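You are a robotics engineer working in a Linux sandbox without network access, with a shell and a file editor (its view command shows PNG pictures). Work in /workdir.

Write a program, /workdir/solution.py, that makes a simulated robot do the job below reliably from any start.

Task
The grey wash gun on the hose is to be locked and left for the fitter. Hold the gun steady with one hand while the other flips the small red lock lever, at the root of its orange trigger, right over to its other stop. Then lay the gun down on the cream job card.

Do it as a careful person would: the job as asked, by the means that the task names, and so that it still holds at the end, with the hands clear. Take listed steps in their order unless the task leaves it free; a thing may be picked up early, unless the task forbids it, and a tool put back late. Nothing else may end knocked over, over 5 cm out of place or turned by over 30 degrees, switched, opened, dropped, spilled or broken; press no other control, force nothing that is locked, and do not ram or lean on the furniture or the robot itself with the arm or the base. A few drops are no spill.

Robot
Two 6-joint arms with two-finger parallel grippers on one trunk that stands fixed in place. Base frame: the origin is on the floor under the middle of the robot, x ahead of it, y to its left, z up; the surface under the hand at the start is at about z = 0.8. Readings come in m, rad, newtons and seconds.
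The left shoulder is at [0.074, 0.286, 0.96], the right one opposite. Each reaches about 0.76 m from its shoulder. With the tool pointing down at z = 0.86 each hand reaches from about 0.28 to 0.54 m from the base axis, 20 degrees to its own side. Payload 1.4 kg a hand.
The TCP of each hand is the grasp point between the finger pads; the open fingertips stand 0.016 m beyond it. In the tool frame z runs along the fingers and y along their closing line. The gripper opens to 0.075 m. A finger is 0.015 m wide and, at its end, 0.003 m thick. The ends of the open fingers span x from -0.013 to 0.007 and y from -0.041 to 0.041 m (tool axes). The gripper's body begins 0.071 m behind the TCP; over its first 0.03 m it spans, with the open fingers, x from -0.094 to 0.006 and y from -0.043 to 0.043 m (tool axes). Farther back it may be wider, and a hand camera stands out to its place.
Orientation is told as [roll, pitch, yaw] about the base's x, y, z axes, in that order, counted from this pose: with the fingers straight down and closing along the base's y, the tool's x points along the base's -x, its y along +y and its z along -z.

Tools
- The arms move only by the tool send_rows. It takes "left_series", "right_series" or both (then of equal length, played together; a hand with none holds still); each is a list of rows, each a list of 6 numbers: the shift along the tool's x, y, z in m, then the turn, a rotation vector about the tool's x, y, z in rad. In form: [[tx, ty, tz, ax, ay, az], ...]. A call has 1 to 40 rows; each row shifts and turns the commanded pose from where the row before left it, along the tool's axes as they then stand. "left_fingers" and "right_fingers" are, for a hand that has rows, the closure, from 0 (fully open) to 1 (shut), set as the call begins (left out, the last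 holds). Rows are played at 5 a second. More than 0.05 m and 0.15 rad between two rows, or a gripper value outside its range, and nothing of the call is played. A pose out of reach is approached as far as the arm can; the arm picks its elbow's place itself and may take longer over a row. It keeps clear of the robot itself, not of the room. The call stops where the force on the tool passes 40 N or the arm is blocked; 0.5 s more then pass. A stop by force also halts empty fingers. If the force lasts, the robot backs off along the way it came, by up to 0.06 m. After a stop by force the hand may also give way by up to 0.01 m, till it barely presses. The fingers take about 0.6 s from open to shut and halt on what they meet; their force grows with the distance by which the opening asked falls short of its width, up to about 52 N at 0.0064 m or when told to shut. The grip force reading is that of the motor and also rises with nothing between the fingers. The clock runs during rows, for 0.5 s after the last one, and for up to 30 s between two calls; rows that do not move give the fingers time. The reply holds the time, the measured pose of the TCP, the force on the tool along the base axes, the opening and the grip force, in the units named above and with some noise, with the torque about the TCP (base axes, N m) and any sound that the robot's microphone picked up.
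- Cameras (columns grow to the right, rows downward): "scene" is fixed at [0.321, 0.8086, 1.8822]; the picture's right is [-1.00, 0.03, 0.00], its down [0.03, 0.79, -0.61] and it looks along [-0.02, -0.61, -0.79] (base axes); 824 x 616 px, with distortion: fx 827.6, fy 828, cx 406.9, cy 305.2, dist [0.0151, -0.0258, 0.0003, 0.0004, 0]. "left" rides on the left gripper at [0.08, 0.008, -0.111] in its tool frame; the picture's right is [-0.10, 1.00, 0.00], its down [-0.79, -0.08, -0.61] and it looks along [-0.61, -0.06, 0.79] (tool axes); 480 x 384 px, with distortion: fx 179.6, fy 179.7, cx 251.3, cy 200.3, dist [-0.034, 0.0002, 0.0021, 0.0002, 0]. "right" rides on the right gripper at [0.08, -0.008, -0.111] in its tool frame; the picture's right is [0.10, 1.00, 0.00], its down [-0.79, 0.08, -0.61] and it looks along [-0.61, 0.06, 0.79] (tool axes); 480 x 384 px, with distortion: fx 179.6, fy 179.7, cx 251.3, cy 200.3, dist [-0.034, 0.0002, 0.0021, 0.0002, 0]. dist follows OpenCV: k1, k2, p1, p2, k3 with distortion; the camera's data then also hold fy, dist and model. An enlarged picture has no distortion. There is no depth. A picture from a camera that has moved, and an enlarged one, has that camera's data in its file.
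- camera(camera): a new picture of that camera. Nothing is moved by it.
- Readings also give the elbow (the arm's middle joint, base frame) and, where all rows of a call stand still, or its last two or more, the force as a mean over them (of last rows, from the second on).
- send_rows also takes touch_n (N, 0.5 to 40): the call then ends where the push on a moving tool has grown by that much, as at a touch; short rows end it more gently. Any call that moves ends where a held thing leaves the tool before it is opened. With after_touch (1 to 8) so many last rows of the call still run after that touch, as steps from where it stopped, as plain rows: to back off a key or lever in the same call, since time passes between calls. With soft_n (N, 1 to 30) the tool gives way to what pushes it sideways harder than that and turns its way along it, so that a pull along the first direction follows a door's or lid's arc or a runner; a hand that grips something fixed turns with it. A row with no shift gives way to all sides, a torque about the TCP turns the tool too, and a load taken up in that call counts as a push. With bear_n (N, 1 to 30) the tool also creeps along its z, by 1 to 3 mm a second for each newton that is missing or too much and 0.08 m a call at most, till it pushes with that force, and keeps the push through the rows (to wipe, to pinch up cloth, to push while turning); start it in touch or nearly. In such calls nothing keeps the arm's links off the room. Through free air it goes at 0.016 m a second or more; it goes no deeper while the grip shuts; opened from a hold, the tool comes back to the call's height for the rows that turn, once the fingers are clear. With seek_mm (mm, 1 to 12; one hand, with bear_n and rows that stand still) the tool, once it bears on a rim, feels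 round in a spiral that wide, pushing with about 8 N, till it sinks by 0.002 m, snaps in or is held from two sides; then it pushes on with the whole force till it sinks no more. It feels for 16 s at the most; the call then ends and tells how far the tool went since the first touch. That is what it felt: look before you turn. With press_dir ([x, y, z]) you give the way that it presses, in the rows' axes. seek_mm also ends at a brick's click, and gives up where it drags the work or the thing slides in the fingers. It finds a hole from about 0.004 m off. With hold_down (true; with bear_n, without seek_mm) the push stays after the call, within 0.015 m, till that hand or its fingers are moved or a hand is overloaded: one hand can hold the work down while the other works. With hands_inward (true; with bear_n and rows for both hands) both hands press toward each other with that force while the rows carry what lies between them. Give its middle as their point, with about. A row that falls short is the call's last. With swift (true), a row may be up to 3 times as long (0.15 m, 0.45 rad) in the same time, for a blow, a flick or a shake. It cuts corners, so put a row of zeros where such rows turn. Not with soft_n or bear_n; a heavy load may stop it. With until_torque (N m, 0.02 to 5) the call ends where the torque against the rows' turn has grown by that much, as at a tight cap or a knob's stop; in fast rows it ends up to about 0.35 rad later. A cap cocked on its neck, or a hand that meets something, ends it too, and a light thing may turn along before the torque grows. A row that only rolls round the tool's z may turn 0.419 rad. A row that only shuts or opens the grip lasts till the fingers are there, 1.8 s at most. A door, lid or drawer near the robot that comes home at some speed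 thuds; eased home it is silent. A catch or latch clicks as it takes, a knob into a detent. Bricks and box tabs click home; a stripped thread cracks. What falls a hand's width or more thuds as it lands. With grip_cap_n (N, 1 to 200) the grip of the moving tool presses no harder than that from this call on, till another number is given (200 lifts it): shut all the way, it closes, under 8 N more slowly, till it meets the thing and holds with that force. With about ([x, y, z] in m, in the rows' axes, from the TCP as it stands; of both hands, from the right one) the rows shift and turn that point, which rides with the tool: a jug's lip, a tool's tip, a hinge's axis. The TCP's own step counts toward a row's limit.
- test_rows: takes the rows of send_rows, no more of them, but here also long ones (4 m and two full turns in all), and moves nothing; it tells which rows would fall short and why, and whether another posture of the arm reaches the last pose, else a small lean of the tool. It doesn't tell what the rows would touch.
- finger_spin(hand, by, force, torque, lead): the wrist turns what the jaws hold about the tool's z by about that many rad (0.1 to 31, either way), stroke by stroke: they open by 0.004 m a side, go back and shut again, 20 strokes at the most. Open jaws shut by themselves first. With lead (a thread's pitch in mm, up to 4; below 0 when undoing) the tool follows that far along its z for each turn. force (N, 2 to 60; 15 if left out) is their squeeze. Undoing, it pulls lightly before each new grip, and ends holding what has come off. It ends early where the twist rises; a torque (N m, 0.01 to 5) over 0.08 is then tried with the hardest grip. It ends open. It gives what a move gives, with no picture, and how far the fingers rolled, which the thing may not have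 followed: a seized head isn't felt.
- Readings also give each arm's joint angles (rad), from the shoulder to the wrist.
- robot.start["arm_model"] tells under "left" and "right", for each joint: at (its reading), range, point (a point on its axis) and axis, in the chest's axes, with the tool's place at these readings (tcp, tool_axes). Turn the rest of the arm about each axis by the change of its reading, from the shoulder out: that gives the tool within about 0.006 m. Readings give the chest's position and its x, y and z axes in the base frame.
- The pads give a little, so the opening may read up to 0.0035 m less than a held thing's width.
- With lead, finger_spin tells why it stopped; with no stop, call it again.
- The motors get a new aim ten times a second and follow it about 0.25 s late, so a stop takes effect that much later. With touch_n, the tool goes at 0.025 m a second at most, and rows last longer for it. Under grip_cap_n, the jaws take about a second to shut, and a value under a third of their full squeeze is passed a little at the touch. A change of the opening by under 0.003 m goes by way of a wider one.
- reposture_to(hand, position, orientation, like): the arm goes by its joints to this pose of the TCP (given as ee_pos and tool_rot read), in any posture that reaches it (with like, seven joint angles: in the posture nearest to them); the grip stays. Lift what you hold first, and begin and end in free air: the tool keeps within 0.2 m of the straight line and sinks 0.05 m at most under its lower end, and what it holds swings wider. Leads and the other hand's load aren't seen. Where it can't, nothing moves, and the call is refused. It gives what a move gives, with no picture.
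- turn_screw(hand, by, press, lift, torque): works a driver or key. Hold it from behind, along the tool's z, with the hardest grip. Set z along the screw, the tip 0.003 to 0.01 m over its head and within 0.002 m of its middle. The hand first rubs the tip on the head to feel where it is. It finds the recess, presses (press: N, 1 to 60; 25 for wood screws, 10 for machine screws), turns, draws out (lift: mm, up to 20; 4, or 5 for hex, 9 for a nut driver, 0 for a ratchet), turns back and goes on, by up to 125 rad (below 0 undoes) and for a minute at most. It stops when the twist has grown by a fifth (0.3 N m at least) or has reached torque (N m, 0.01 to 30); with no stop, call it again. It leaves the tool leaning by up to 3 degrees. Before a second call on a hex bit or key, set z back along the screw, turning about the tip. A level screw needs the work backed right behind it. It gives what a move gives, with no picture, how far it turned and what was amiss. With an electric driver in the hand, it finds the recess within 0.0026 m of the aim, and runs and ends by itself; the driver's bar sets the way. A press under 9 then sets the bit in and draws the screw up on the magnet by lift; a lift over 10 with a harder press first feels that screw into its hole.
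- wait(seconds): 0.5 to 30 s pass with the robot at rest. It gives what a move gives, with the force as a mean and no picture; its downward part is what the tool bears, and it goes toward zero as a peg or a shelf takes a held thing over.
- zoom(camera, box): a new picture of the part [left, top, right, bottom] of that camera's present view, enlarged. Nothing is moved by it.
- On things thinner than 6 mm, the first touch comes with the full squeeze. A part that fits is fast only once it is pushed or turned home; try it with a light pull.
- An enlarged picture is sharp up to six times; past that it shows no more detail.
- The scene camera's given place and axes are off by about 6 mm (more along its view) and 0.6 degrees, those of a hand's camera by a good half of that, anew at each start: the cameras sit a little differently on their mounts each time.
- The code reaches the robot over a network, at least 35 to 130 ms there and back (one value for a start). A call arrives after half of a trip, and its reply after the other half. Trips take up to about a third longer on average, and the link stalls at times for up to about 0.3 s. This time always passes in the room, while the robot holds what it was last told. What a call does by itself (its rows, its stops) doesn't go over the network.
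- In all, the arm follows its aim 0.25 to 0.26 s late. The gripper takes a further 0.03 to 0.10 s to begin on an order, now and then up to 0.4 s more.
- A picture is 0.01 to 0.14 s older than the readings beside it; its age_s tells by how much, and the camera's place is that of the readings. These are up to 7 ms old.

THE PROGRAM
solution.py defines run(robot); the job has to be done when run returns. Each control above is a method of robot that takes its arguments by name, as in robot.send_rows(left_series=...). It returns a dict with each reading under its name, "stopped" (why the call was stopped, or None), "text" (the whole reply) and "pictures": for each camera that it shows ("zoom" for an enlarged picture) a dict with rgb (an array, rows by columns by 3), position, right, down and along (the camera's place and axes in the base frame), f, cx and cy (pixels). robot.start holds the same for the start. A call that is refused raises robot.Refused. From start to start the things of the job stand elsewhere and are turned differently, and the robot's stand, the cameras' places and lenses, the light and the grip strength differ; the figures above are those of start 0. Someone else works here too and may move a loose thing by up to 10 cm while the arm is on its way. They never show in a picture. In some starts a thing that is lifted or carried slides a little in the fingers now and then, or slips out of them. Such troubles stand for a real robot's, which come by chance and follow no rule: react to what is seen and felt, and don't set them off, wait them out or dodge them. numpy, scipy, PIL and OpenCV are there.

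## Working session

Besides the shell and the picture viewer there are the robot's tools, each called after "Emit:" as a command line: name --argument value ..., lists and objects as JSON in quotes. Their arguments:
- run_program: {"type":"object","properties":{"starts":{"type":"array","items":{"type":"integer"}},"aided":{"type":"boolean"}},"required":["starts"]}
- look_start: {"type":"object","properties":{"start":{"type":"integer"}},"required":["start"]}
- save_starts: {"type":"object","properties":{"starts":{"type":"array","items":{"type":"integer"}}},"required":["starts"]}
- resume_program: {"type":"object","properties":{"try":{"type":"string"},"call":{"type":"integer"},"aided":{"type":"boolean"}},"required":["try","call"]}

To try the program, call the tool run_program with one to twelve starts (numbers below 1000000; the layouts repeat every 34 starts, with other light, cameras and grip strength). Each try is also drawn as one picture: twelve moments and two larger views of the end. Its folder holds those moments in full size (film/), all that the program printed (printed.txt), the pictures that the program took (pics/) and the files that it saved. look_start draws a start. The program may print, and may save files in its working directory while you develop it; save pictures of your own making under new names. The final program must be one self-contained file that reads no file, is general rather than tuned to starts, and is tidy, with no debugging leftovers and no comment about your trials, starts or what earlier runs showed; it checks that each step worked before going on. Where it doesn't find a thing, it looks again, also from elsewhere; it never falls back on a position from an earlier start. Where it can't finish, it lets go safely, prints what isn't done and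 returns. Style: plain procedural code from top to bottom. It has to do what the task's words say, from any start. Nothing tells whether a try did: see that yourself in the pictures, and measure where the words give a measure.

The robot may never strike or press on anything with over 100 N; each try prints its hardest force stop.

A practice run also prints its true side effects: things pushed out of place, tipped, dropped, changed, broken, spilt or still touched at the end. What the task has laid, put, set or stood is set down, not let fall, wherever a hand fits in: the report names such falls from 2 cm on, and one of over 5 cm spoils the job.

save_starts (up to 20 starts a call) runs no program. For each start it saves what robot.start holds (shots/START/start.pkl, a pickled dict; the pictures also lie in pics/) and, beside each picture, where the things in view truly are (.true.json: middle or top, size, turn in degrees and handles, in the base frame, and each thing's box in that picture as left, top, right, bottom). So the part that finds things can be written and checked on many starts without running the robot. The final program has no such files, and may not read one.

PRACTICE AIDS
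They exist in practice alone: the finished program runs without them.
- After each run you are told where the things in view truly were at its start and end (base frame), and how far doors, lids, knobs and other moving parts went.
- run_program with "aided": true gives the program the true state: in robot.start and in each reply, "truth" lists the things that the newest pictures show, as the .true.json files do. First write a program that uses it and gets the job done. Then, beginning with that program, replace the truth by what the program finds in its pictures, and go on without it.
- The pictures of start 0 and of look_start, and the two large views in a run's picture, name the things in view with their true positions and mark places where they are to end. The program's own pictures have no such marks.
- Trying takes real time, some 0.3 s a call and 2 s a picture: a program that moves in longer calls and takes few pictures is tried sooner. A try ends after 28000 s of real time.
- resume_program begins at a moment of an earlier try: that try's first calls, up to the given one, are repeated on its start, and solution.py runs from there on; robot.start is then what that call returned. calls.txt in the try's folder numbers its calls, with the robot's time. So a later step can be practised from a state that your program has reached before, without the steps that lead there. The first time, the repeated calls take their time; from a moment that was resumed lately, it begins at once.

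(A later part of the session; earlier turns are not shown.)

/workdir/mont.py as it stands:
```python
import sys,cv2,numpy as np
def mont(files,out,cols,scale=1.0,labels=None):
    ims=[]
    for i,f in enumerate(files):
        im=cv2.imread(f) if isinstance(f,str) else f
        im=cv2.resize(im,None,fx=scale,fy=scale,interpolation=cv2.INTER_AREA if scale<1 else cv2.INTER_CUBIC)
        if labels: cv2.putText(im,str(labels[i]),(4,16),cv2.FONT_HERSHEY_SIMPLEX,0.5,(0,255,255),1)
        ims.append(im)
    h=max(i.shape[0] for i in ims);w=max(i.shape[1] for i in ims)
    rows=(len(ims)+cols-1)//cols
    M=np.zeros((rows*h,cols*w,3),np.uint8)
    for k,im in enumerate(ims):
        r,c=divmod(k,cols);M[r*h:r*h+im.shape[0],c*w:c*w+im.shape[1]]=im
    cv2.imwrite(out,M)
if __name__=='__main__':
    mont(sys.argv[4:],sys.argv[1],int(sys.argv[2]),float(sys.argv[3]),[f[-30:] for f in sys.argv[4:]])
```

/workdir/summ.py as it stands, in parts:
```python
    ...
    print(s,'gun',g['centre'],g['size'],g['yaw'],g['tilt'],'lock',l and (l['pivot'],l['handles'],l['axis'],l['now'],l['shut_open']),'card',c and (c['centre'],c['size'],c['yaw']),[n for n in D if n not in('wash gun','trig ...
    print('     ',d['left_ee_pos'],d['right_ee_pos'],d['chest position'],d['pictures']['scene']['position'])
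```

View /workdir/v/m1.png

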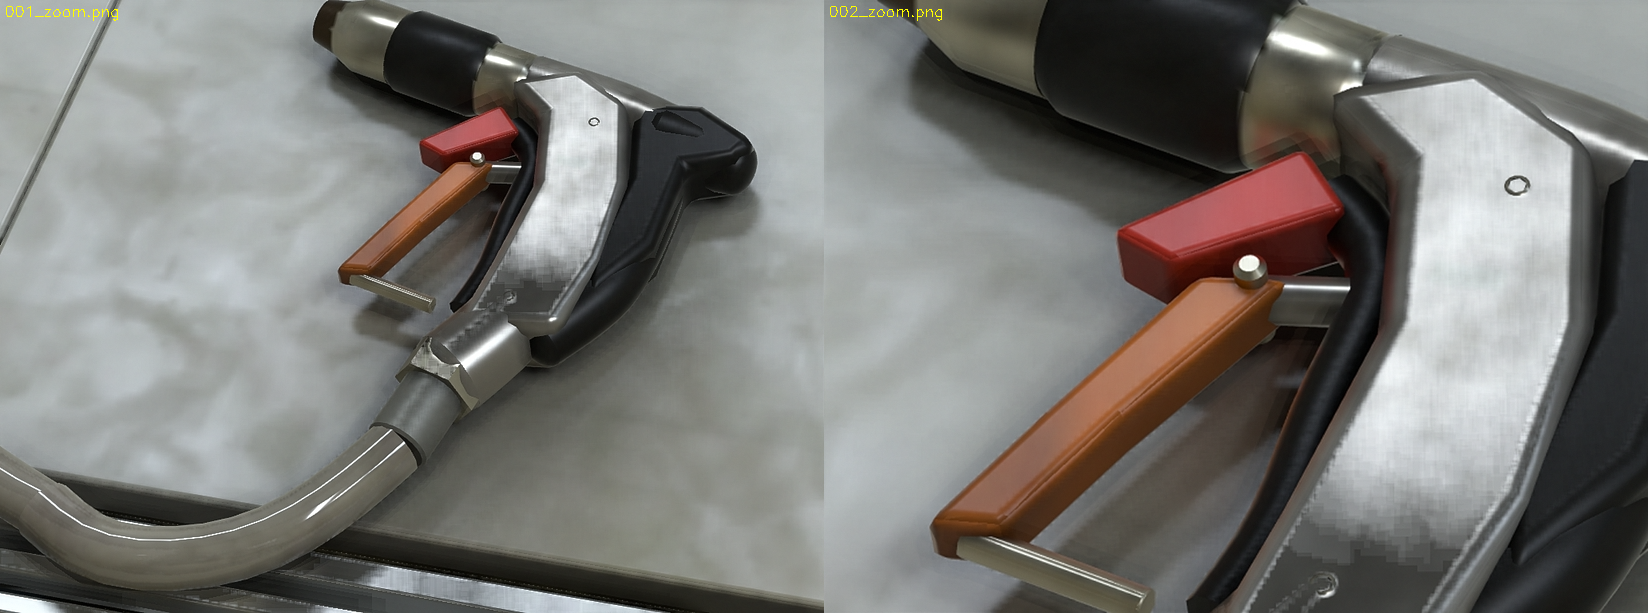

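View /workdir/v/m2.png

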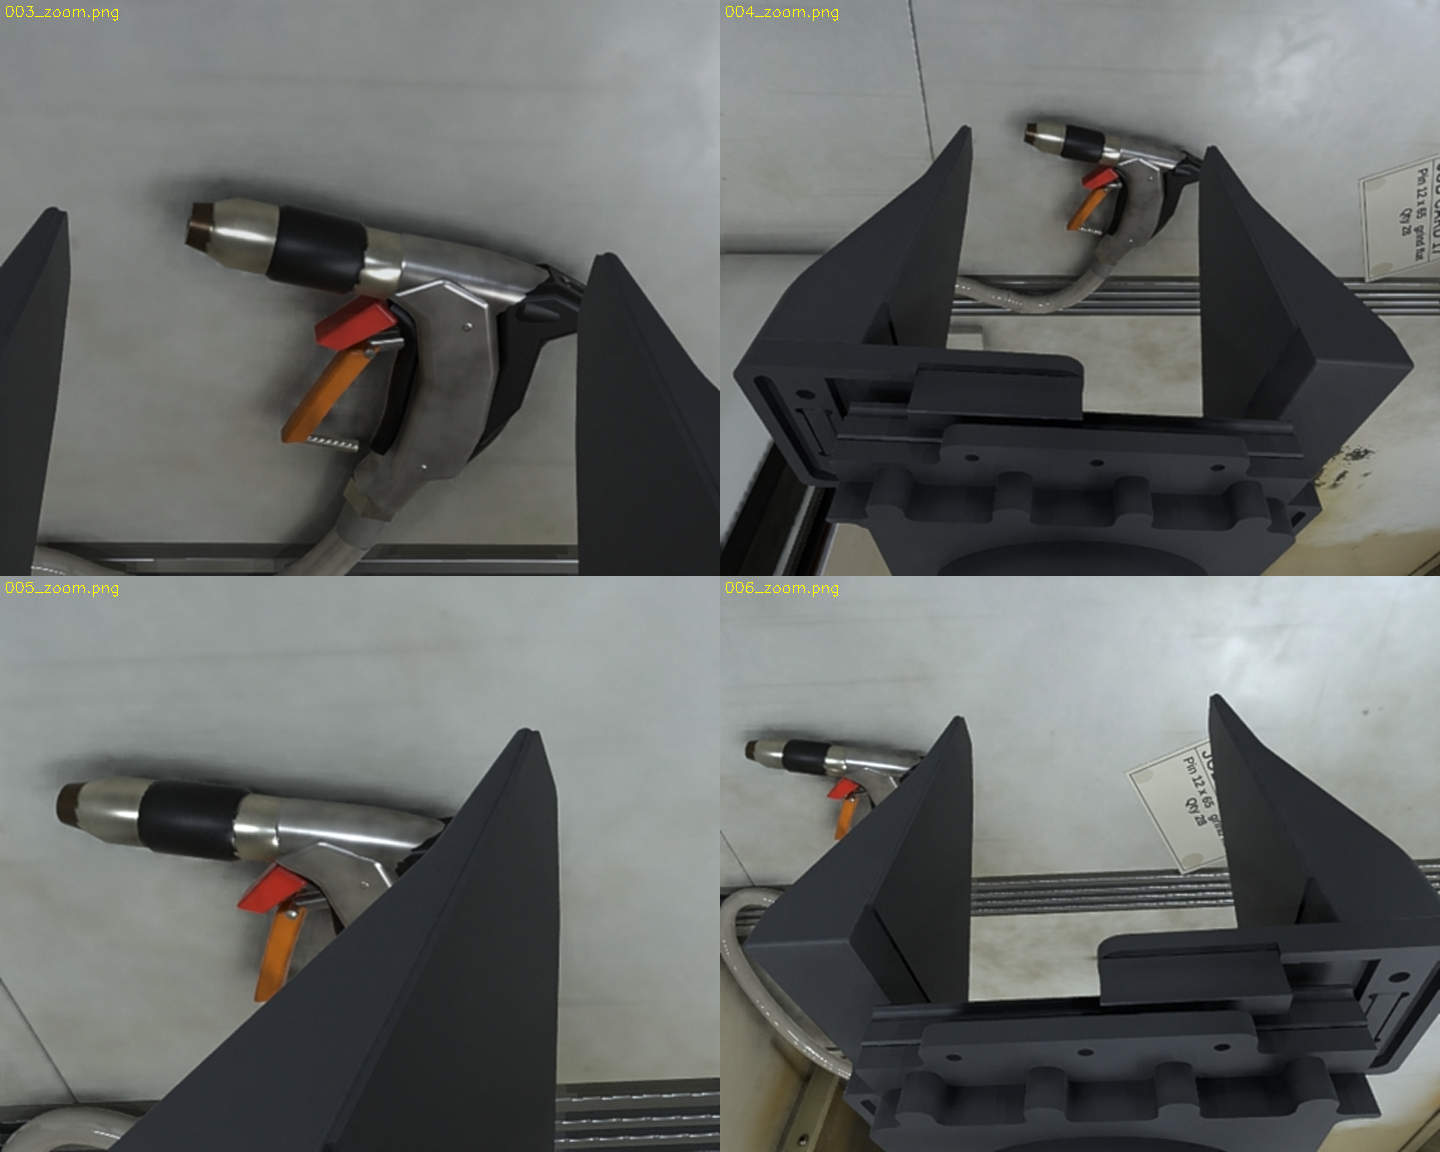

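```bash
cd /workdir; cat > lib.py <<'E'
import json,cv2,numpy as np
def load(path):
    p=json.load(open(path+'.json'))
    for k in('position','right','down','along','dist'):
        if k in p: p[k]=np.array(p[k],float)
    p['rgb']=cv2.imread(path+'.png')[:,:,::-1].copy()
    return p
def proj(p,X):
    d=np.asarray(X,float)-p['position']
    z=d@p['along'];x=d@p['right']/z;y=d@p['down']/z
    if 'dist' in p:
        k1,k2,p1,p2,k3=p['dist'];r=x*x+y*y;f=1+k1*r+k2*r*r+k3*r**3
        x,y=x*f+2*p1*x*y+p2*(r+2*x*x),y*f+p1*(r+2*y*y)+2*p2*x*y
    return np.stack([p['cx']+p['f']*x,p['cy']+p.get('fy',p['f'])*y],-1)
def top(p,c,half,res,z):
    n=int(2*half/res)
    a=(np.arange(n)-n/2+.5)*res
    X=np.zeros((n,n,3));X[...,0]=c[0]-a[:,None];X[...,1]=c[1]-a[None,:];X[...,2]=z
    uv=proj(p,X).astype(np.float32)
    return cv2.remap(p['rgb'],uv[...,0],uv[...,1],cv2.INTER_LINEAR)
def grid(im,c,half,res,step=0.01):
    im=np.ascontiguousarray(im[:,:,::-1]);n=im.shape[0]
    for x in np.arange(np.ceil((c[0]-half)/step),(c[0]+half)/step)*step:
        r=int((c[0]-x)/res+n/2);cv2.line(im,(0,r),(n,r),(0,160,0),1);cv2.putText(im,f'{x:.2f}',(0,r),0,0.4,(0,255,255))
    for y in np.arange(np.ceil((c[1]-half)/step),(c[1]+half)/step)*step:
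        r=int((c[1]-y)/res+n/2);cv2.line(im,(r,0),(r,n),(0,160,0),1);cv2.putText(im,f'{y:.2f}',(r,10),0,0.35,(0,255,255))
    return im
E
python3 -c "
from lib import *
o=[]
for f in ('001','003'):
    p=load(f'runs/003_start9/pics/{f}_zoom')
    c=(0.43,-0.12)
    im=grid(top(p,c,0.09,0.0002,0.816),c,0.09,0.0002)
    for q in [(0.399,-0.119),(0.412,-0.138),(0.415,-0.124),(0.446,-0.147)]:
        cv2.circle(im,(int((c[1]-q[1])/0.0002+450),int((c[0]-q[0])/0.0002+450)),4,(255,0,0),-1)
    o.append(im)
cv2.imwrite('v/m1.png',np.hstack(o))
"
```

```text
(no output)
```

View /workdir/v/m1.png

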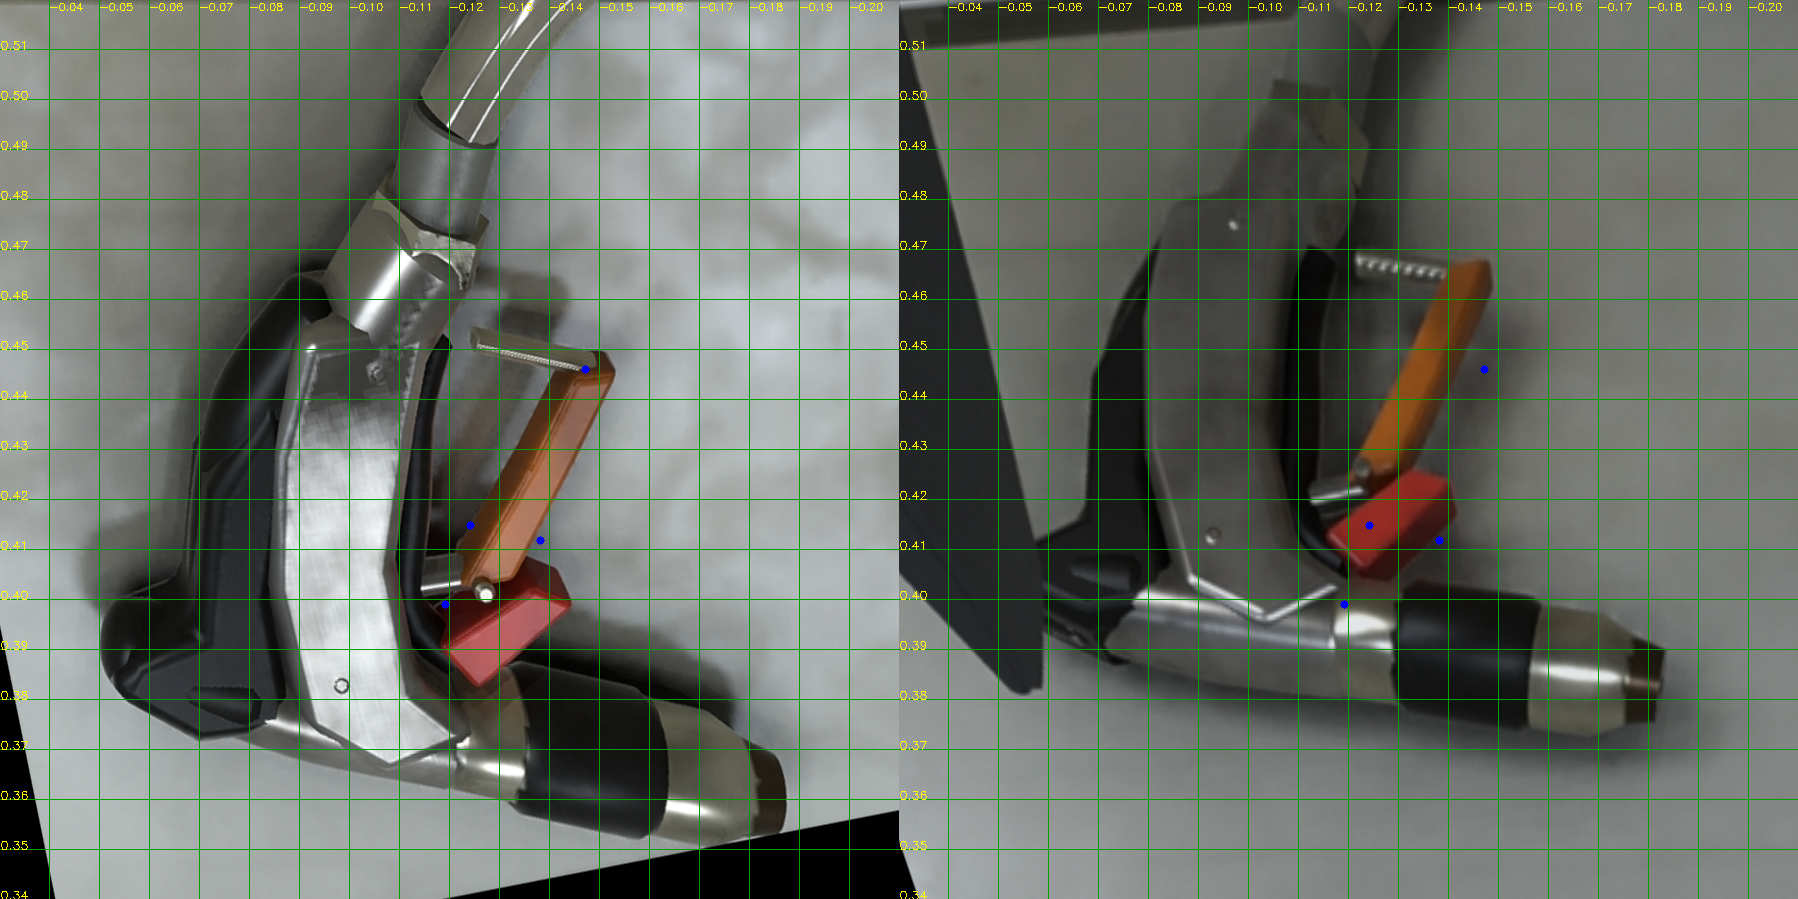

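```bash
cd /workdir; cat > solution.py <<'E'
import numpy as np
from scipy.spatial.transform import Rotation as Rot
R0=np.diag([-1.,1,-1])
def proj(p,X):
    d=np.array(X)-p['position']
    z=d@p['along']
    return p['cx']+p['f']*(d@p['right'])/z, p['cy']+p['f']*(d@p['down'])/z
def run(robot):
    s=robot.start
    def pose(r,h): return np.array(r[h+'_ee_pos']),Rot.from_euler('xyz',r[h+'_tool_rot']).as_matrix()@R0
    def rows(p,R,p1,R1,n):
        rv=Rot.from_matrix(R.T@R1).as_rotvec()/n
        out=[]
        for i in range(n):
            out.append(list(R.T@(p1-p)/n)+list(rv)); R=R@Rot.from_rotvec(rv).as_matrix()
        return out
    def shot(r,h):
        p,R=pose(r,h)
        u,v=proj(s['pictures']['scene'],p-R[:,2]*0.07)
        robot.zoom(camera='scene',box=[int(max(0,u-160)),int(max(0,v-120)),int(u+160),int(v+120)])
        u,v=proj(s['pictures']['scene'],p)
        robot.zoom(camera='scene',box=[int(max(0,u-60)),int(max(0,v-45)),int(u+60),int(v+45)])
    p,R=pose(s,'left')
    p1=np.array([0.40,0.2,0.88]);R1=R0
    r=robot.send_rows(left_series=rows(p,R,p1,R1,10),left_fingers=0)
    print(r['text'],r.keys(),r['pictures'].keys())
    shot(r,'left')
    robot.zoom(camera='left',box=[170,150,330,278])
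    p,R=p1,R1
    R1=Rot.from_euler('z',1.5).as_matrix()@R0
    print(robot.test_rows(left_series=rows(p,R,p1,R1,12)))
    r=robot.send_rows(left_series=rows(p,R,p1,R1,12),left_fingers=1)
    print(r['text'])
    shot(r,'left')
    robot.zoom(camera='left',box=[210,160,290,224])
    p,R=p1,R1
    R1=Rot.from_euler('z',-1.5).as_matrix()@R0
    r=robot.send_rows(left_series=rows(p,R,p1,R0,12),left_fingers=1)
    print(r['text'])
    shot(r,'left')
    r=robot.send_rows(left_series=rows(p,R0,p1,R1,12),left_fingers=1)
    print(r['text'])
    shot(r,'left')
    r=robot.send_rows(left_series=[[0,0,0.01,0,0,0]]*10,touch_n=3)
    print(r['text'])
    shot(r,'left')
    print(robot.test_rows(left_series=[[0,0,-0.1,0,0,0],[0,0.6,0,0,0,0]]))
E
```

```text
(no output)
```

Emit:
run_program --starts '[17]' --aided true

```text
start 17: the program ran to its end; ended at 16 s after 19 calls; force stops 0; side effects: none; picture: runs/004_start17/film.png
truly, at the start (base frame, m): wash gun middle [0.509, -0.078, 0.811], turned -120.0 degrees; trigger lock middle [0.455, -0.079, 0.812], turned to 0.0 degrees (shut 0.0, open 30.0); job card middle [0.417, 0.156, 0.8], turned 152.0 degrees; wash gun trigger middle [0.486, -0.086, 0.812], turned to -0.0 degrees (shut 0.0, open 14.0); sponge middle [0.37, -0.44, 0.816]; spray bottle middle [0.4, -0.58, 0.935], turned -70.0 degrees
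truly, at the end (base frame, m): wash gun middle [0.509, -0.078, 0.811], turned -120.0 degrees; trigger lock middle [0.455, -0.079, 0.812], turned to 0.0 degrees (shut 0.0, open 30.0); job card middle [0.417, 0.156, 0.8], turned 152.0 degrees; wash gun trigger middle [0.486, -0.086, 0.812], turned to -0.0 degrees (shut 0.0, open 14.0); sponge middle [0.37, -0.44, 0.816]; pin rack middle [0.715, 0.42, 0.812], turned -90.0 degrees; spray bottle middle [0.4, -0.58, 0.935], turned -70.0 degrees
truly, parts that move: trigger lock turns from 0 (shut) to 30 (open) degrees: 0 at the start, 0 to 0 on the way, 0 at the end; wash gun trigger turns from 0 (shut) to 14 (open) degrees: -0 at the start, -0 to -0 on the way, -0 at the end
0, 1.0]]
clock: 15.3
left_ee_pos: [0.4005, 0.2019, 0.8633]
left_tool_rot: [-0.001, 0.002, -1.494]
left_wrist_force: [-2.5, 0.2, -0.1]
left_moment: [0.01, 0.01, 0.04]
left_gripper_width: 0.0
left_grasp_force: 39.4
left_joint angles: [0.393, 0.463, 0.0, 1.724, 0.956, 1.571, -1.103]
left_elbow: [0.1865, 0.2493, 1.1942]
right_ee_pos: [0.2932, -0.1583, 1.0005]
right_tool_rot: [0.01, -0.002, 0.002]
right_wrist_force: [-0.2, 0.2, 0.0]
right_moment: [-0.01, 0.04, -0.02]
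right_gripper_width: 0.0749
right_grasp_force: 0.1
right_joint angles: [0.469, 0.145, 0.0, 1.587, 1.403, 1.562, 0.468]
right_elbow: [0.1127, -0.2731, 1.2202]
left joints allow a turn about the tool's z of: [0.873, -3.316]
chest position: [-0.0, 0.0001, 0.96]
chest axes: [[1.0, 0.0, 0.0], [0.0, 1.0, 0.0], [0.0, 0.0, 1.0]]
stopped in row 3 (left hand): the force on the tool changed by as much as was asked; the commanded pose now lies on the row's line, as far along as the tool got
{'stopped': None, 'text': 'left hand would fall short: row 2 (row 2: joint 4 at its end (1 is at the shoulder); short by 0.516 m and 0.0 rad; no clear posture reaches the last pose from here)', 'left hand would fall short': 'row 2 (row 2: joint 4 at its end (1 is at the shoulder); short by 0.516 m and 0.0 rad; no clear posture reaches the last pose from here)', 'truth': [{'name': 'wash gun', 'centre': [0.509, -0.078, 0.811], 'size': [0.024, 0.168, 0.191], 'yaw': -120.0, 'tilt': 90, 'foot_top_z': [0.798, 0.825]}, {'name': 'trigger lock', 'centre': [0.455, -0.079, 0.812], 'handles': [[0.462, -0.088, 0.812]], 'moves': 'turns', 'axis': [0.01, 0.01, 1.0], 'pivot': [0.449, -0.069, 0.812], 'now': 0.0, 'shut_open': [0.0, 30.0]}, {'name': 'job card', 'centre': [0.417, 0.156, 0.8], 'size': [0.127, 0.076, 0.0], 'yaw': 152.0, 'tilt': 0, 'foot_top_z': [0.8, 0.8]}, {'name': 'wash gun trigger', 'centre': [0.486, -0.086, 0.812], 'handles': [[0.496, -0.097, 0.812]], 'moves': 'turns', 'axis': [0.01, 0.01, 1.0], 'pivot': [0.465, -0.074, 0.812], 'now': -0.0, 'shut_open': [0.0, 14.0]}, {'name': 'sponge', 'centre': [0.37, -0.44, 0.816], 'corners': [[0.408, -0.478, 0.803], [0.39, -0.39, 0.803], [0.331, -0.402, 0.803], [0.35, -0.49, 0.829]], 'top_z': 0.832}, {'name': 'pin rack', 'centre': [0.715, 0.42, 0.812], 'size': [0.125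, 0.075, 0.025], 'yaw': -90.0, 'tilt': 0, 'foot_top_z': [0.8, 0.825]}, {'name': 'spray bottle', 'centre': [0.4, -0.58, 0.935], 'size': [0.111, 0.058, 0.27], 'yaw': -70.0, 'tilt': 0, 'foot_top_z': [0.8, 1.07]}], 'pictures': {}}
```

```bash
cd /workdir; grep -v -E "^right_|chest" runs/004_start17/printed.txt | cut -c1-400; cat runs/004_start17/calls.txt; cd runs/004_start17/pics; ls; python3 /workdir/mont.py /workdir/v/m1.png 3 0.75 *zoom.png
```

```text
clock: 2.7
left_ee_pos: [0.3962, 0.1993, 0.8816]
left_tool_rot: [0.0, 0.002, 0.0]
left_wrist_force: [-5.9, 1.1, -0.9]
left_moment: [0.0, 0.01, 0.05]
left_gripper_width: 0.0751
left_grasp_force: 0.1
left_joint angles: [0.26, 0.518, 0.0, 1.564, 1.061, 1.571, 0.258]
left_elbow: [0.2044, 0.2615, 1.1905]
left joints allow a turn about the tool's z of: [2.443, -1.745]
{'stopped': None, 'text': 'every row is in reach', 'every row is in reach': '', 'truth': [{'name': 'wash gun', 'centre': [0.509, -0.078, 0.811], 'size': [0.024, 0.168, 0.191], 'yaw': -120.0, 'tilt': 90, 'foot_top_z': [0.798, 0.825]}, {'name': 'trigger lock', 'centre': [0.455, -0.079, 0.812], 'handles': [[0.462, -0.088, 0.812]], 'moves': 'turns', 'axis': [0.01, 0.01, 1.0], 'pivot': [0.449, -0.069, 
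clock: 6.3
left_ee_pos: [0.3997, 0.1991, 0.8779]
left_tool_rot: [0.012, 0.0, 1.494]
left_wrist_force: [0.6, -0.1, -0.3]
left_moment: [0.01, 0.08, -0.08]
left_gripper_width: 0.0
left_grasp_force: 39.4
left_joint angles: [0.164, 0.367, 0.0, 1.803, 0.986, 1.569, 1.66]
left_elbow: [0.1751, 0.281, 1.2041]
left joints allow a turn about the tool's z of: [3.84, -0.349]
clock: 9.8
left_ee_pos: [0.3996, 0.2014, 0.8825]
left_tool_rot: [-0.003, -0.007, 0.009]
left_wrist_force: [-3.8, 1.0, 0.2]
left_moment: [0.0, -0.01, 0.07]
left_gripper_width: 0.0
left_grasp_force: 39.4
left_joint angles: [0.25, 0.518, 0.0, 1.559, 1.056, 1.569, 0.258]
left_elbow: [0.2071, 0.2635, 1.1895]
left joints allow a turn about the tool's z of: [2.443, -1.745]
clock: 13.2
left_ee_pos: [0.4015, 0.2016, 0.8773]
left_tool_rot: [-0.009, 0.005, -1.492]
left_wrist_force: [1.3, -0.2, -1.1]
left_moment: [-0.03, -0.02, 0.07]
left_gripper_width: 0.0
left_grasp_force: 39.5
left_joint angles: [0.391, 0.454, 0.0, 1.679, 1.018, 1.571, -1.101]
left_elbow: [0.1907, 0.2481, 1.1969]
left joints allow a turn about the tool's z of: [0.873, -3.316]
clock: 15.3
left_ee_pos: [0.4005, 0.2019, 0.8633]
left_tool_rot: [-0.001, 0.002, -1.494]
left_wrist_force: [-2.5, 0.2, -0.1]
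left_moment: [0.01, 0.01, 0.04]
left_gripper_width: 0.0
left_grasp_force: 39.4
left_joint angles: [0.393, 0.463, 0.0, 1.724, 0.956, 1.571, -1.103]
left_elbow: [0.1865, 0.2493, 1.1942]
left joints allow a turn about the tool's z of: [0.873, -3.316]
stopped in row 3 (left hand): the force on the tool changed by as much as was asked; the commanded pose now lies on the row's line, as far along as the tool got
{'stopped': None, 'text': 'left hand would fall short: row 2 (row 2: joint 4 at its end (1 is at the shoulder); short by 0.516 m and 0.0 rad; no clear posture reaches the last pose from here)', 'left hand would fall short': 'row 2 (row 2: joint 4 at its end (1 is at the shoulder); short by 0.516 m and 0.0 rad; no clear posture reaches the last pose from here)', 'truth': [{'name': 'wash gun', 'cent
1 2.7 s send_rows
2 2.8 s zoom
3 3.0 s zoom
4 3.2 s zoom
5 3.3 s test_rows
6 6.3 s send_rows
7 6.5 s zoom
8 6.6 s zoom
9 6.8 s zoom
10 9.8 s send_rows
11 10.0 s zoom
12 10.1 s zoom
13 13.2 s send_rows
14 13.3 s zoom
15 13.5 s zoom
16 15.3 s send_rows
17 15.4 s zoom
18 15.6 s zoom
19 15.8 s test_rows
000_left.json
000_left.png
000_right.json
000_right.png
000_scene.json
000_scene.png
002_zoom.json
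002_zoom.png
003_zoom.json
003_zoom.png
004_zoom.json
004_zoom.png
008_zoom.json
008_zoom.png
009_zoom.json
009_zoom.png
010_zoom.json
010_zoom.png
012_zoom.json
012_zoom.png
013_zoom.json
013_zoom.png
016_zoom.json
016_zoom.png
017_zoom.json
017_zoom.png
019_zoom.json
019_zoom.png
020_zoom.json
020_zoom.png
```

View /workdir/v/m1.png

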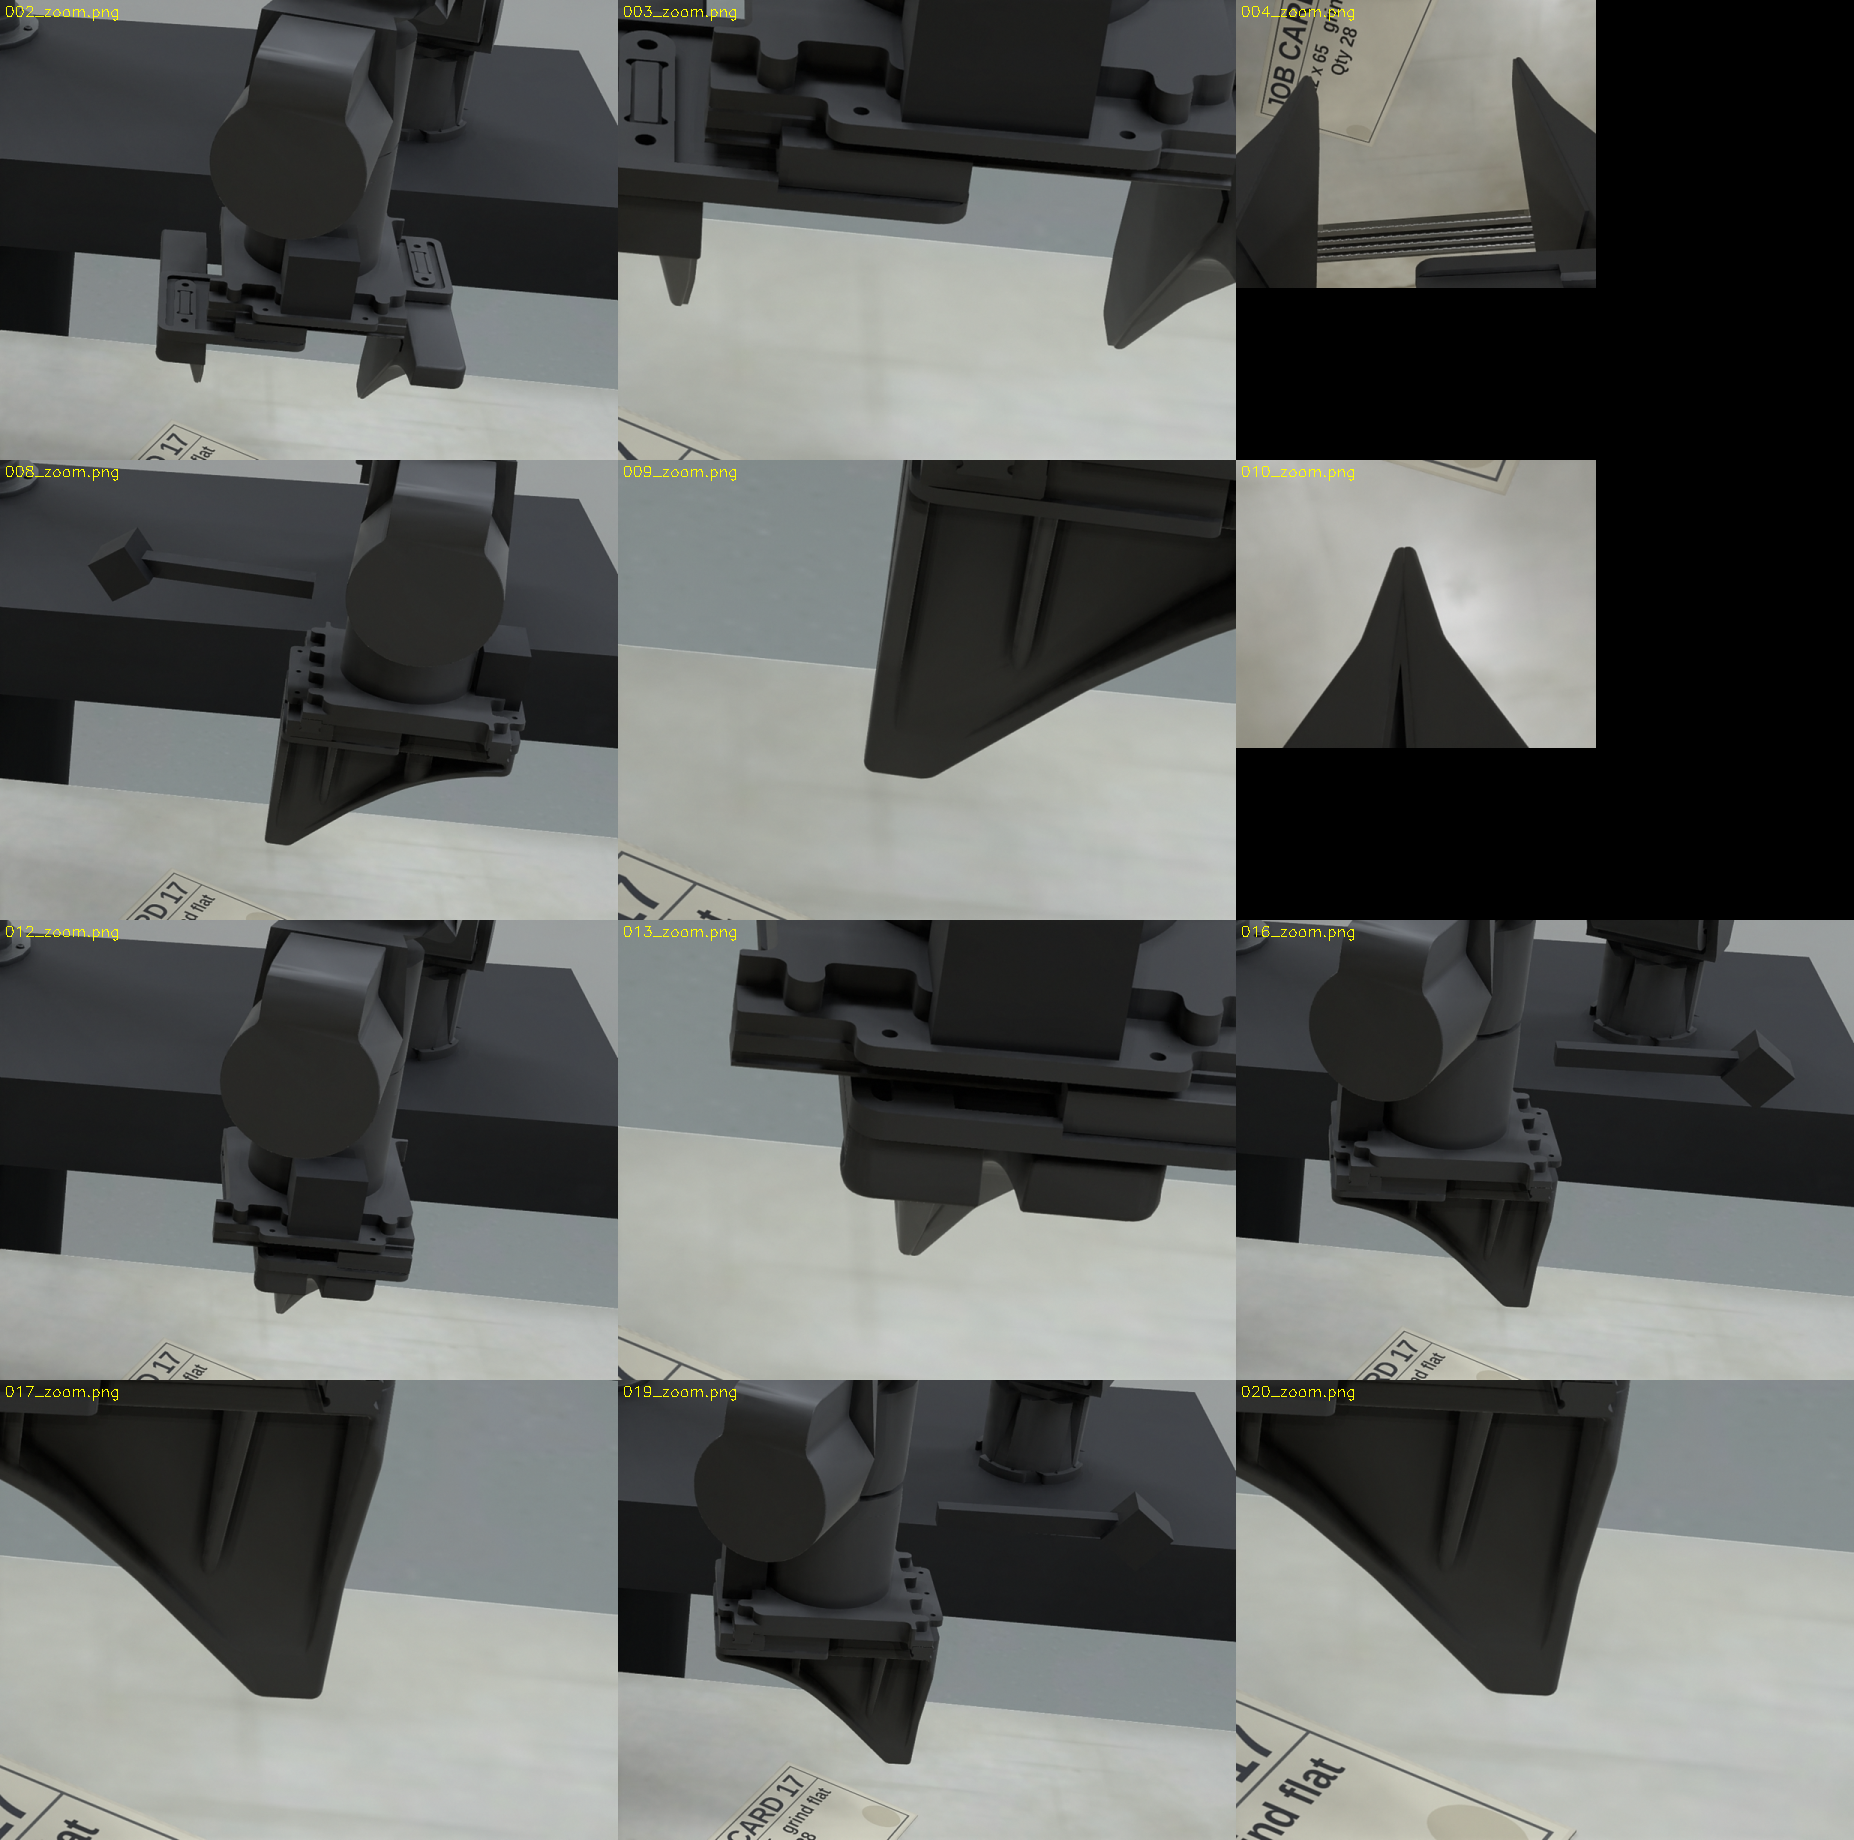

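```bash
cd /workdir; cat >> lib.py <<'E'
from scipy.spatial.transform import Rotation as Rot
R0=np.diag([-1.,1,-1])
def rpy(a): return Rot.from_euler('xyz',a).as_matrix()@R0
def plane(p,o,e1,e2,r1,r2,res):
    a=np.arange(r1[0],r1[1],res);b=np.arange(r2[0],r2[1],res)
    X=o+a[None,:,None]*e1+b[:,None,None]*e2
    uv=proj(p,X).astype(np.float32)
    im=np.ascontiguousarray(cv2.remap(p['rgb'],uv[...,0],uv[...,1],cv2.INTER_LINEAR)[:,:,::-1])
    im=(255*(im/255.)**0.6).astype(np.uint8)
    for x in np.arange(np.ceil(r1[0]*100),r1[1]*100):
        c=int((x/100-r1[0])/res);cv2.line(im,(c,0),(c,9999),(0,160,0),1);cv2.putText(im,f'{x*10:.0f}',(c,10),0,0.4,(0,255,255))
    for x in np.arange(np.ceil(r2[0]*100),r2[1]*100):
        c=int((x/100-r2[0])/res);cv2.line(im,(0,c),(9999,c),(0,160,0),1);cv2.putText(im,f'{x*10:.0f}',(0,c),0,0.4,(0,255,255))
    return im
E
python3 -c "
from lib import *
from mont import mont
d='runs/004_start17/pics/'
t=np.array([0.3997, 0.1991, 0.8779]);R=rpy([0.012, 0.0, 1.494])
a=plane(load(d+'009_zoom'),t,R[:,0],R[:,2],(-0.07,0.03),(-0.06,0.04),0.0002)
b=plane(load(d+'010_zoom'),t+R[:,0]*0.006,R[:,1],R[:,2],(-0.05,0.05),(-0.06,0.04),0.0002)
t=np.array([0.4015, 0.2016, 0.8773]);R=rpy([-0.009, 0.005, -1.492])
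c=plane(load(d+'017_zoom'),t,R[:,0],R[:,2],(-0.07,0.03),(-0.06,0.04),0.0002)
mont([a,b,c],'v/m1.png',3)
"
```

```text
(no output)
```

View /workdir/v/m1.png

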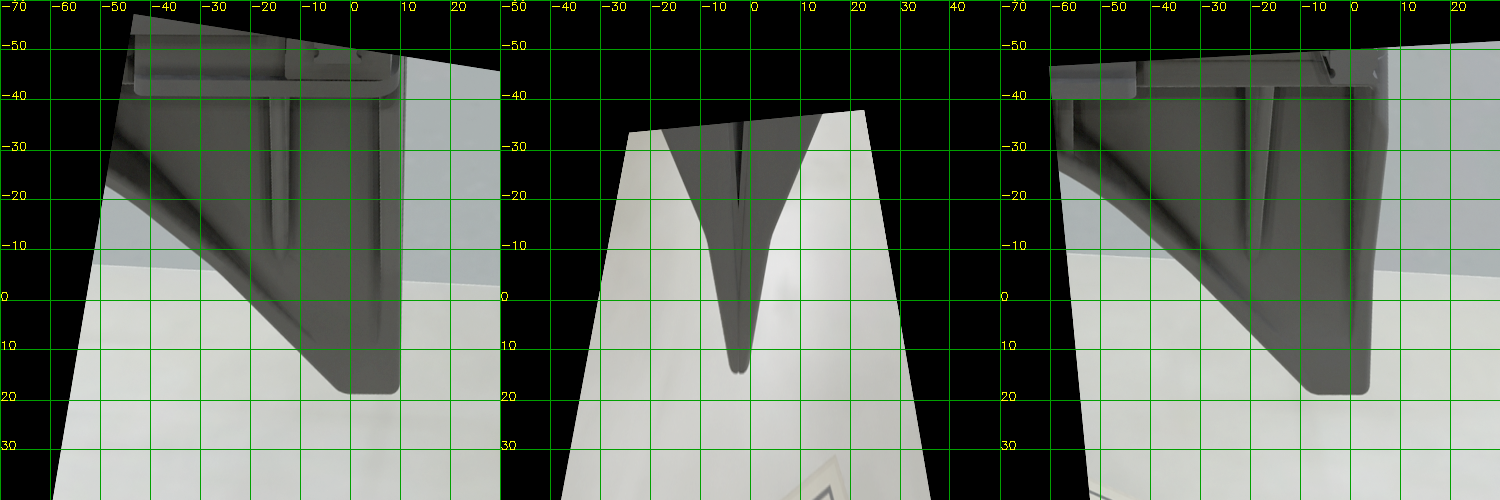

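```bash
cd /workdir; cat >> lib.py <<'E'
import pickle
AM=pickle.load(open('/workdir/shots/0/start.pkl','rb'))['arm_model']
CH=np.array([0,0,0.96])
JI=[0,1,3,4,5,6]
def fk(h,q):
    m=AM[h];R=np.eye(3);t=np.zeros(3);pts=[];axs=[]
    for k,j in enumerate(JI):
        a=np.array(m['axis'][j]);a/=np.linalg.norm(a);p=np.array(m['point'][j])
        pts.append(R@p+t+CH);axs.append(R@a)
        Q=Rot.from_rotvec(a*(q[k]-m['at'][j])).as_matrix()
        t=t+R@(p-Q@p);R=R@Q
    return R@np.array(m['tcp'])+t+CH,R@np.array(m['tool_axes']).T,np.array(pts),np.array(axs)
def ik(h,p,R,q=None):
    m=AM[h]
    if q is None: q=np.array(m['at'])[JI]
    q=q.copy();lim=np.array(m['range'])[JI]
    for i in range(60):
        p0,Q,pts,axs=fk(h,q)
        e=np.r_[p-p0,0.2*Rot.from_matrix(R@Q.T).as_rotvec()]
        if np.linalg.norm(e)<1e-5:break
        J=np.vstack([np.cross(axs,p0-pts).T,0.2*axs.T])
        dq=np.linalg.solve(J.T@J+1e-4*np.eye(6),J.T@e)
        dq*=min(1,0.4/np.abs(dq).max())
        q=np.clip(q+dq,lim[:,0],lim[:,1])
    return q,np.linalg.norm(e),np.minimum(q-lim[:,0],lim[:,1]-q)
def att(az,lean,side=0):
    """az: azimuth of body direction (deg); lean>0: hand leans toward the body side (camera goes up)"""
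    return Rot.from_euler('z',az,degrees=True).as_matrix()@Rot.from_euler('x',side,degrees=True).as_matrix()@Rot.from_euler('y',lean,degrees=True).as_matrix()@R0
E
cat > t.py <<'E'
from lib import *
np.set_printoptions(precision=2,suppress=True,linewidth=150)
print(att(0,25))
piv=[(0.399,-0.069),(0.399,-0.169),(0.449,-0.169),(0.499,-0.119),(0.499,-0.169)]
def test(h,off,R):
    o=[]
    for P in piv:
        tip=np.array([P[0]+off[0],P[1]+off[1],0.805])
        q,e,m=ik(h,tip-R[:,2]*0.016,R)
        o.append('   -   ' if e>1e-3 else f'{m.min():.2f}(j{m.argmin()})')
    return ' '.join(o)
print('right flip')
for az in(-100,-80,-60):
  for lean in (10,20,30):
    for side in (0,15):
      print(az,lean,side,test('right',(0.003,-0.03),att(az,lean,side)))
print('left tail')
for az in(-97,-80,83,70):
  for lean in ((-20,-30,-40) if az<0 else (10,20,30)):
      print(az,lean,test('left',(-0.008,0.055),att(az,lean)))
print('left grip')
for lean in (0,-10,-20,-30,-40): print(lean,test('left',(0.04,0.025),att(-8,lean)))
print('right grip')
for lean in (10,0,-10,-20,-30,-40): print(lean,test('right',(0.04,0.025),att(-8,lean)))
E
python3 t.py
```

```text
[[-0.91  0.   -0.42]
 [ 0.    1.    0.  ]
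 [ 0.42  0.   -0.91]]
right flip
-100 10 0    -    0.23(j5) 0.24(j5) 0.13(j5) 0.25(j5)
-100 10 15    -    0.20(j5) 0.22(j5) 0.11(j5) 0.23(j5)
-100 20 0    -    0.31(j5) 0.31(j5) 0.18(j5) 0.31(j5)
-100 20 15    -    0.29(j5) 0.29(j5) 0.17(j5) 0.30(j5)
-100 30 0 0.03(j5) 0.38(j5) 0.37(j5) 0.22(j5) 0.36(j5)
-100 30 15 0.03(j5) 0.37(j5) 0.36(j5) 0.22(j5) 0.35(j5)
-80 10 0 0.32(j5) 0.59(j5) 0.60(j5) 0.50(j5) 0.52(j3)
-80 10 15 0.30(j5) 0.60(j5) 0.61(j5) 0.50(j5) 0.61(j5)
-80 20 0 0.39(j5) 0.68(j5) 0.65(j3) 0.53(j3) 0.49(j3)
-80 20 15 0.38(j5) 0.70(j5) 0.69(j5) 0.57(j5) 0.69(j5)
-80 30 0 0.46(j5) 0.74(j3) 0.61(j3) 0.52(j3) 0.45(j3)
-80 30 15 0.46(j5) 0.80(j5) 0.79(j5) 0.64(j5) 0.78(j5)
-60 10 0 0.66(j3) 0.66(j3) 0.53(j3) 0.34(j3) 0.35(j3)
-60 10 15 0.69(j5) 0.97(j5) 0.92(j3) 0.82(j3) 0.79(j3)
-60 20 0 0.62(j3) 0.57(j3) 0.42(j3) 0.22(j3) 0.19(j3)
-60 20 15 0.78(j5) 0.90(j3) 0.79(j3) 0.70(j3) 0.64(j3)
-60 30 0 0.56(j3) 0.45(j3) 0.28(j3) 0.03(j3)    -   
-60 30 15 0.88(j5) 0.75(j3) 0.62(j3) 0.53(j3) 0.44(j3)
left tail
-97 -20 0.79(j3) 0.57(j3)    -       -       -   
-97 -30 0.96(j3) 0.84(j3) 0.63(j3) 0.48(j3)    -   
-97 -40 0.93(j4) 1.00(j4) 0.91(j3) 0.74(j3) 0.53(j2)
-80 -20 0.90(j3) 0.68(j3) 0.40(j3)    -       -   
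-80 -30 1.14(j3) 1.01(j3) 0.85(j3) 0.77(j3) 0.40(j2)
-80 -40 1.07(j4) 1.17(j4) 1.13(j4) 1.06(j4) 0.97(j2)
83 10    -       -       -    0.02(j5)    -   
83 20 0.04(j5)    -       -    0.06(j5)    -   
83 30 0.07(j5)    -       -    0.08(j5)    -   
70 10 0.24(j5) 0.07(j5) 0.13(j3)    -       -   
70 20 0.29(j5) 0.10(j5) 0.17(j5)    -       -   
70 30 0.34(j5) 0.13(j5) 0.20(j5) 0.31(j3)    -   
left grip
0    -       -       -       -       -   
-10 0.38(j3)    -       -       -       -   
-20 0.73(j3)    -       -       -       -   
-30 1.02(j3) 0.60(j2)    -       -       -   
-40 1.11(j4) 0.97(j3) 0.69(j2) 0.78(j2)    -   
right grip
10    -    0.26(j3)    -       -       -   
0 0.37(j3) 0.54(j3) 0.35(j3)    -       -   
-10 0.63(j3) 0.79(j3) 0.66(j3) 0.29(j3) 0.45(j3)
-20 0.86(j3) 1.03(j3) 0.94(j3) 0.71(j3) 0.80(j3)
-30 1.09(j3) 1.04(j2) 1.21(j3) 1.02(j3) 1.11(j3)
-40 1.02(j4) 0.86(j2) 1.06(j2) 1.14(j4) 1.20(j4)
```

```bash
cd /workdir; python3 -c "
from lib import *
from mont import mont
o=[]
for s in (0,33,22):
    p=load(f'shots/{s}/pics/000_scene')
    pv=[t for t in json.load(open(f'shots/{s}/pics/000_scene.true.json'))['things'] if t['name']=='trigger lock'][0]['pivot']
    c=(pv[0]+0.2,pv[1]+0.05)
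    o.append(grid(top(p,c,0.5,0.0016,0.81),c,0.5,0.0016,0.1))
mont(o,'v/m1.png',3)
"
```

```text
(no output)
```

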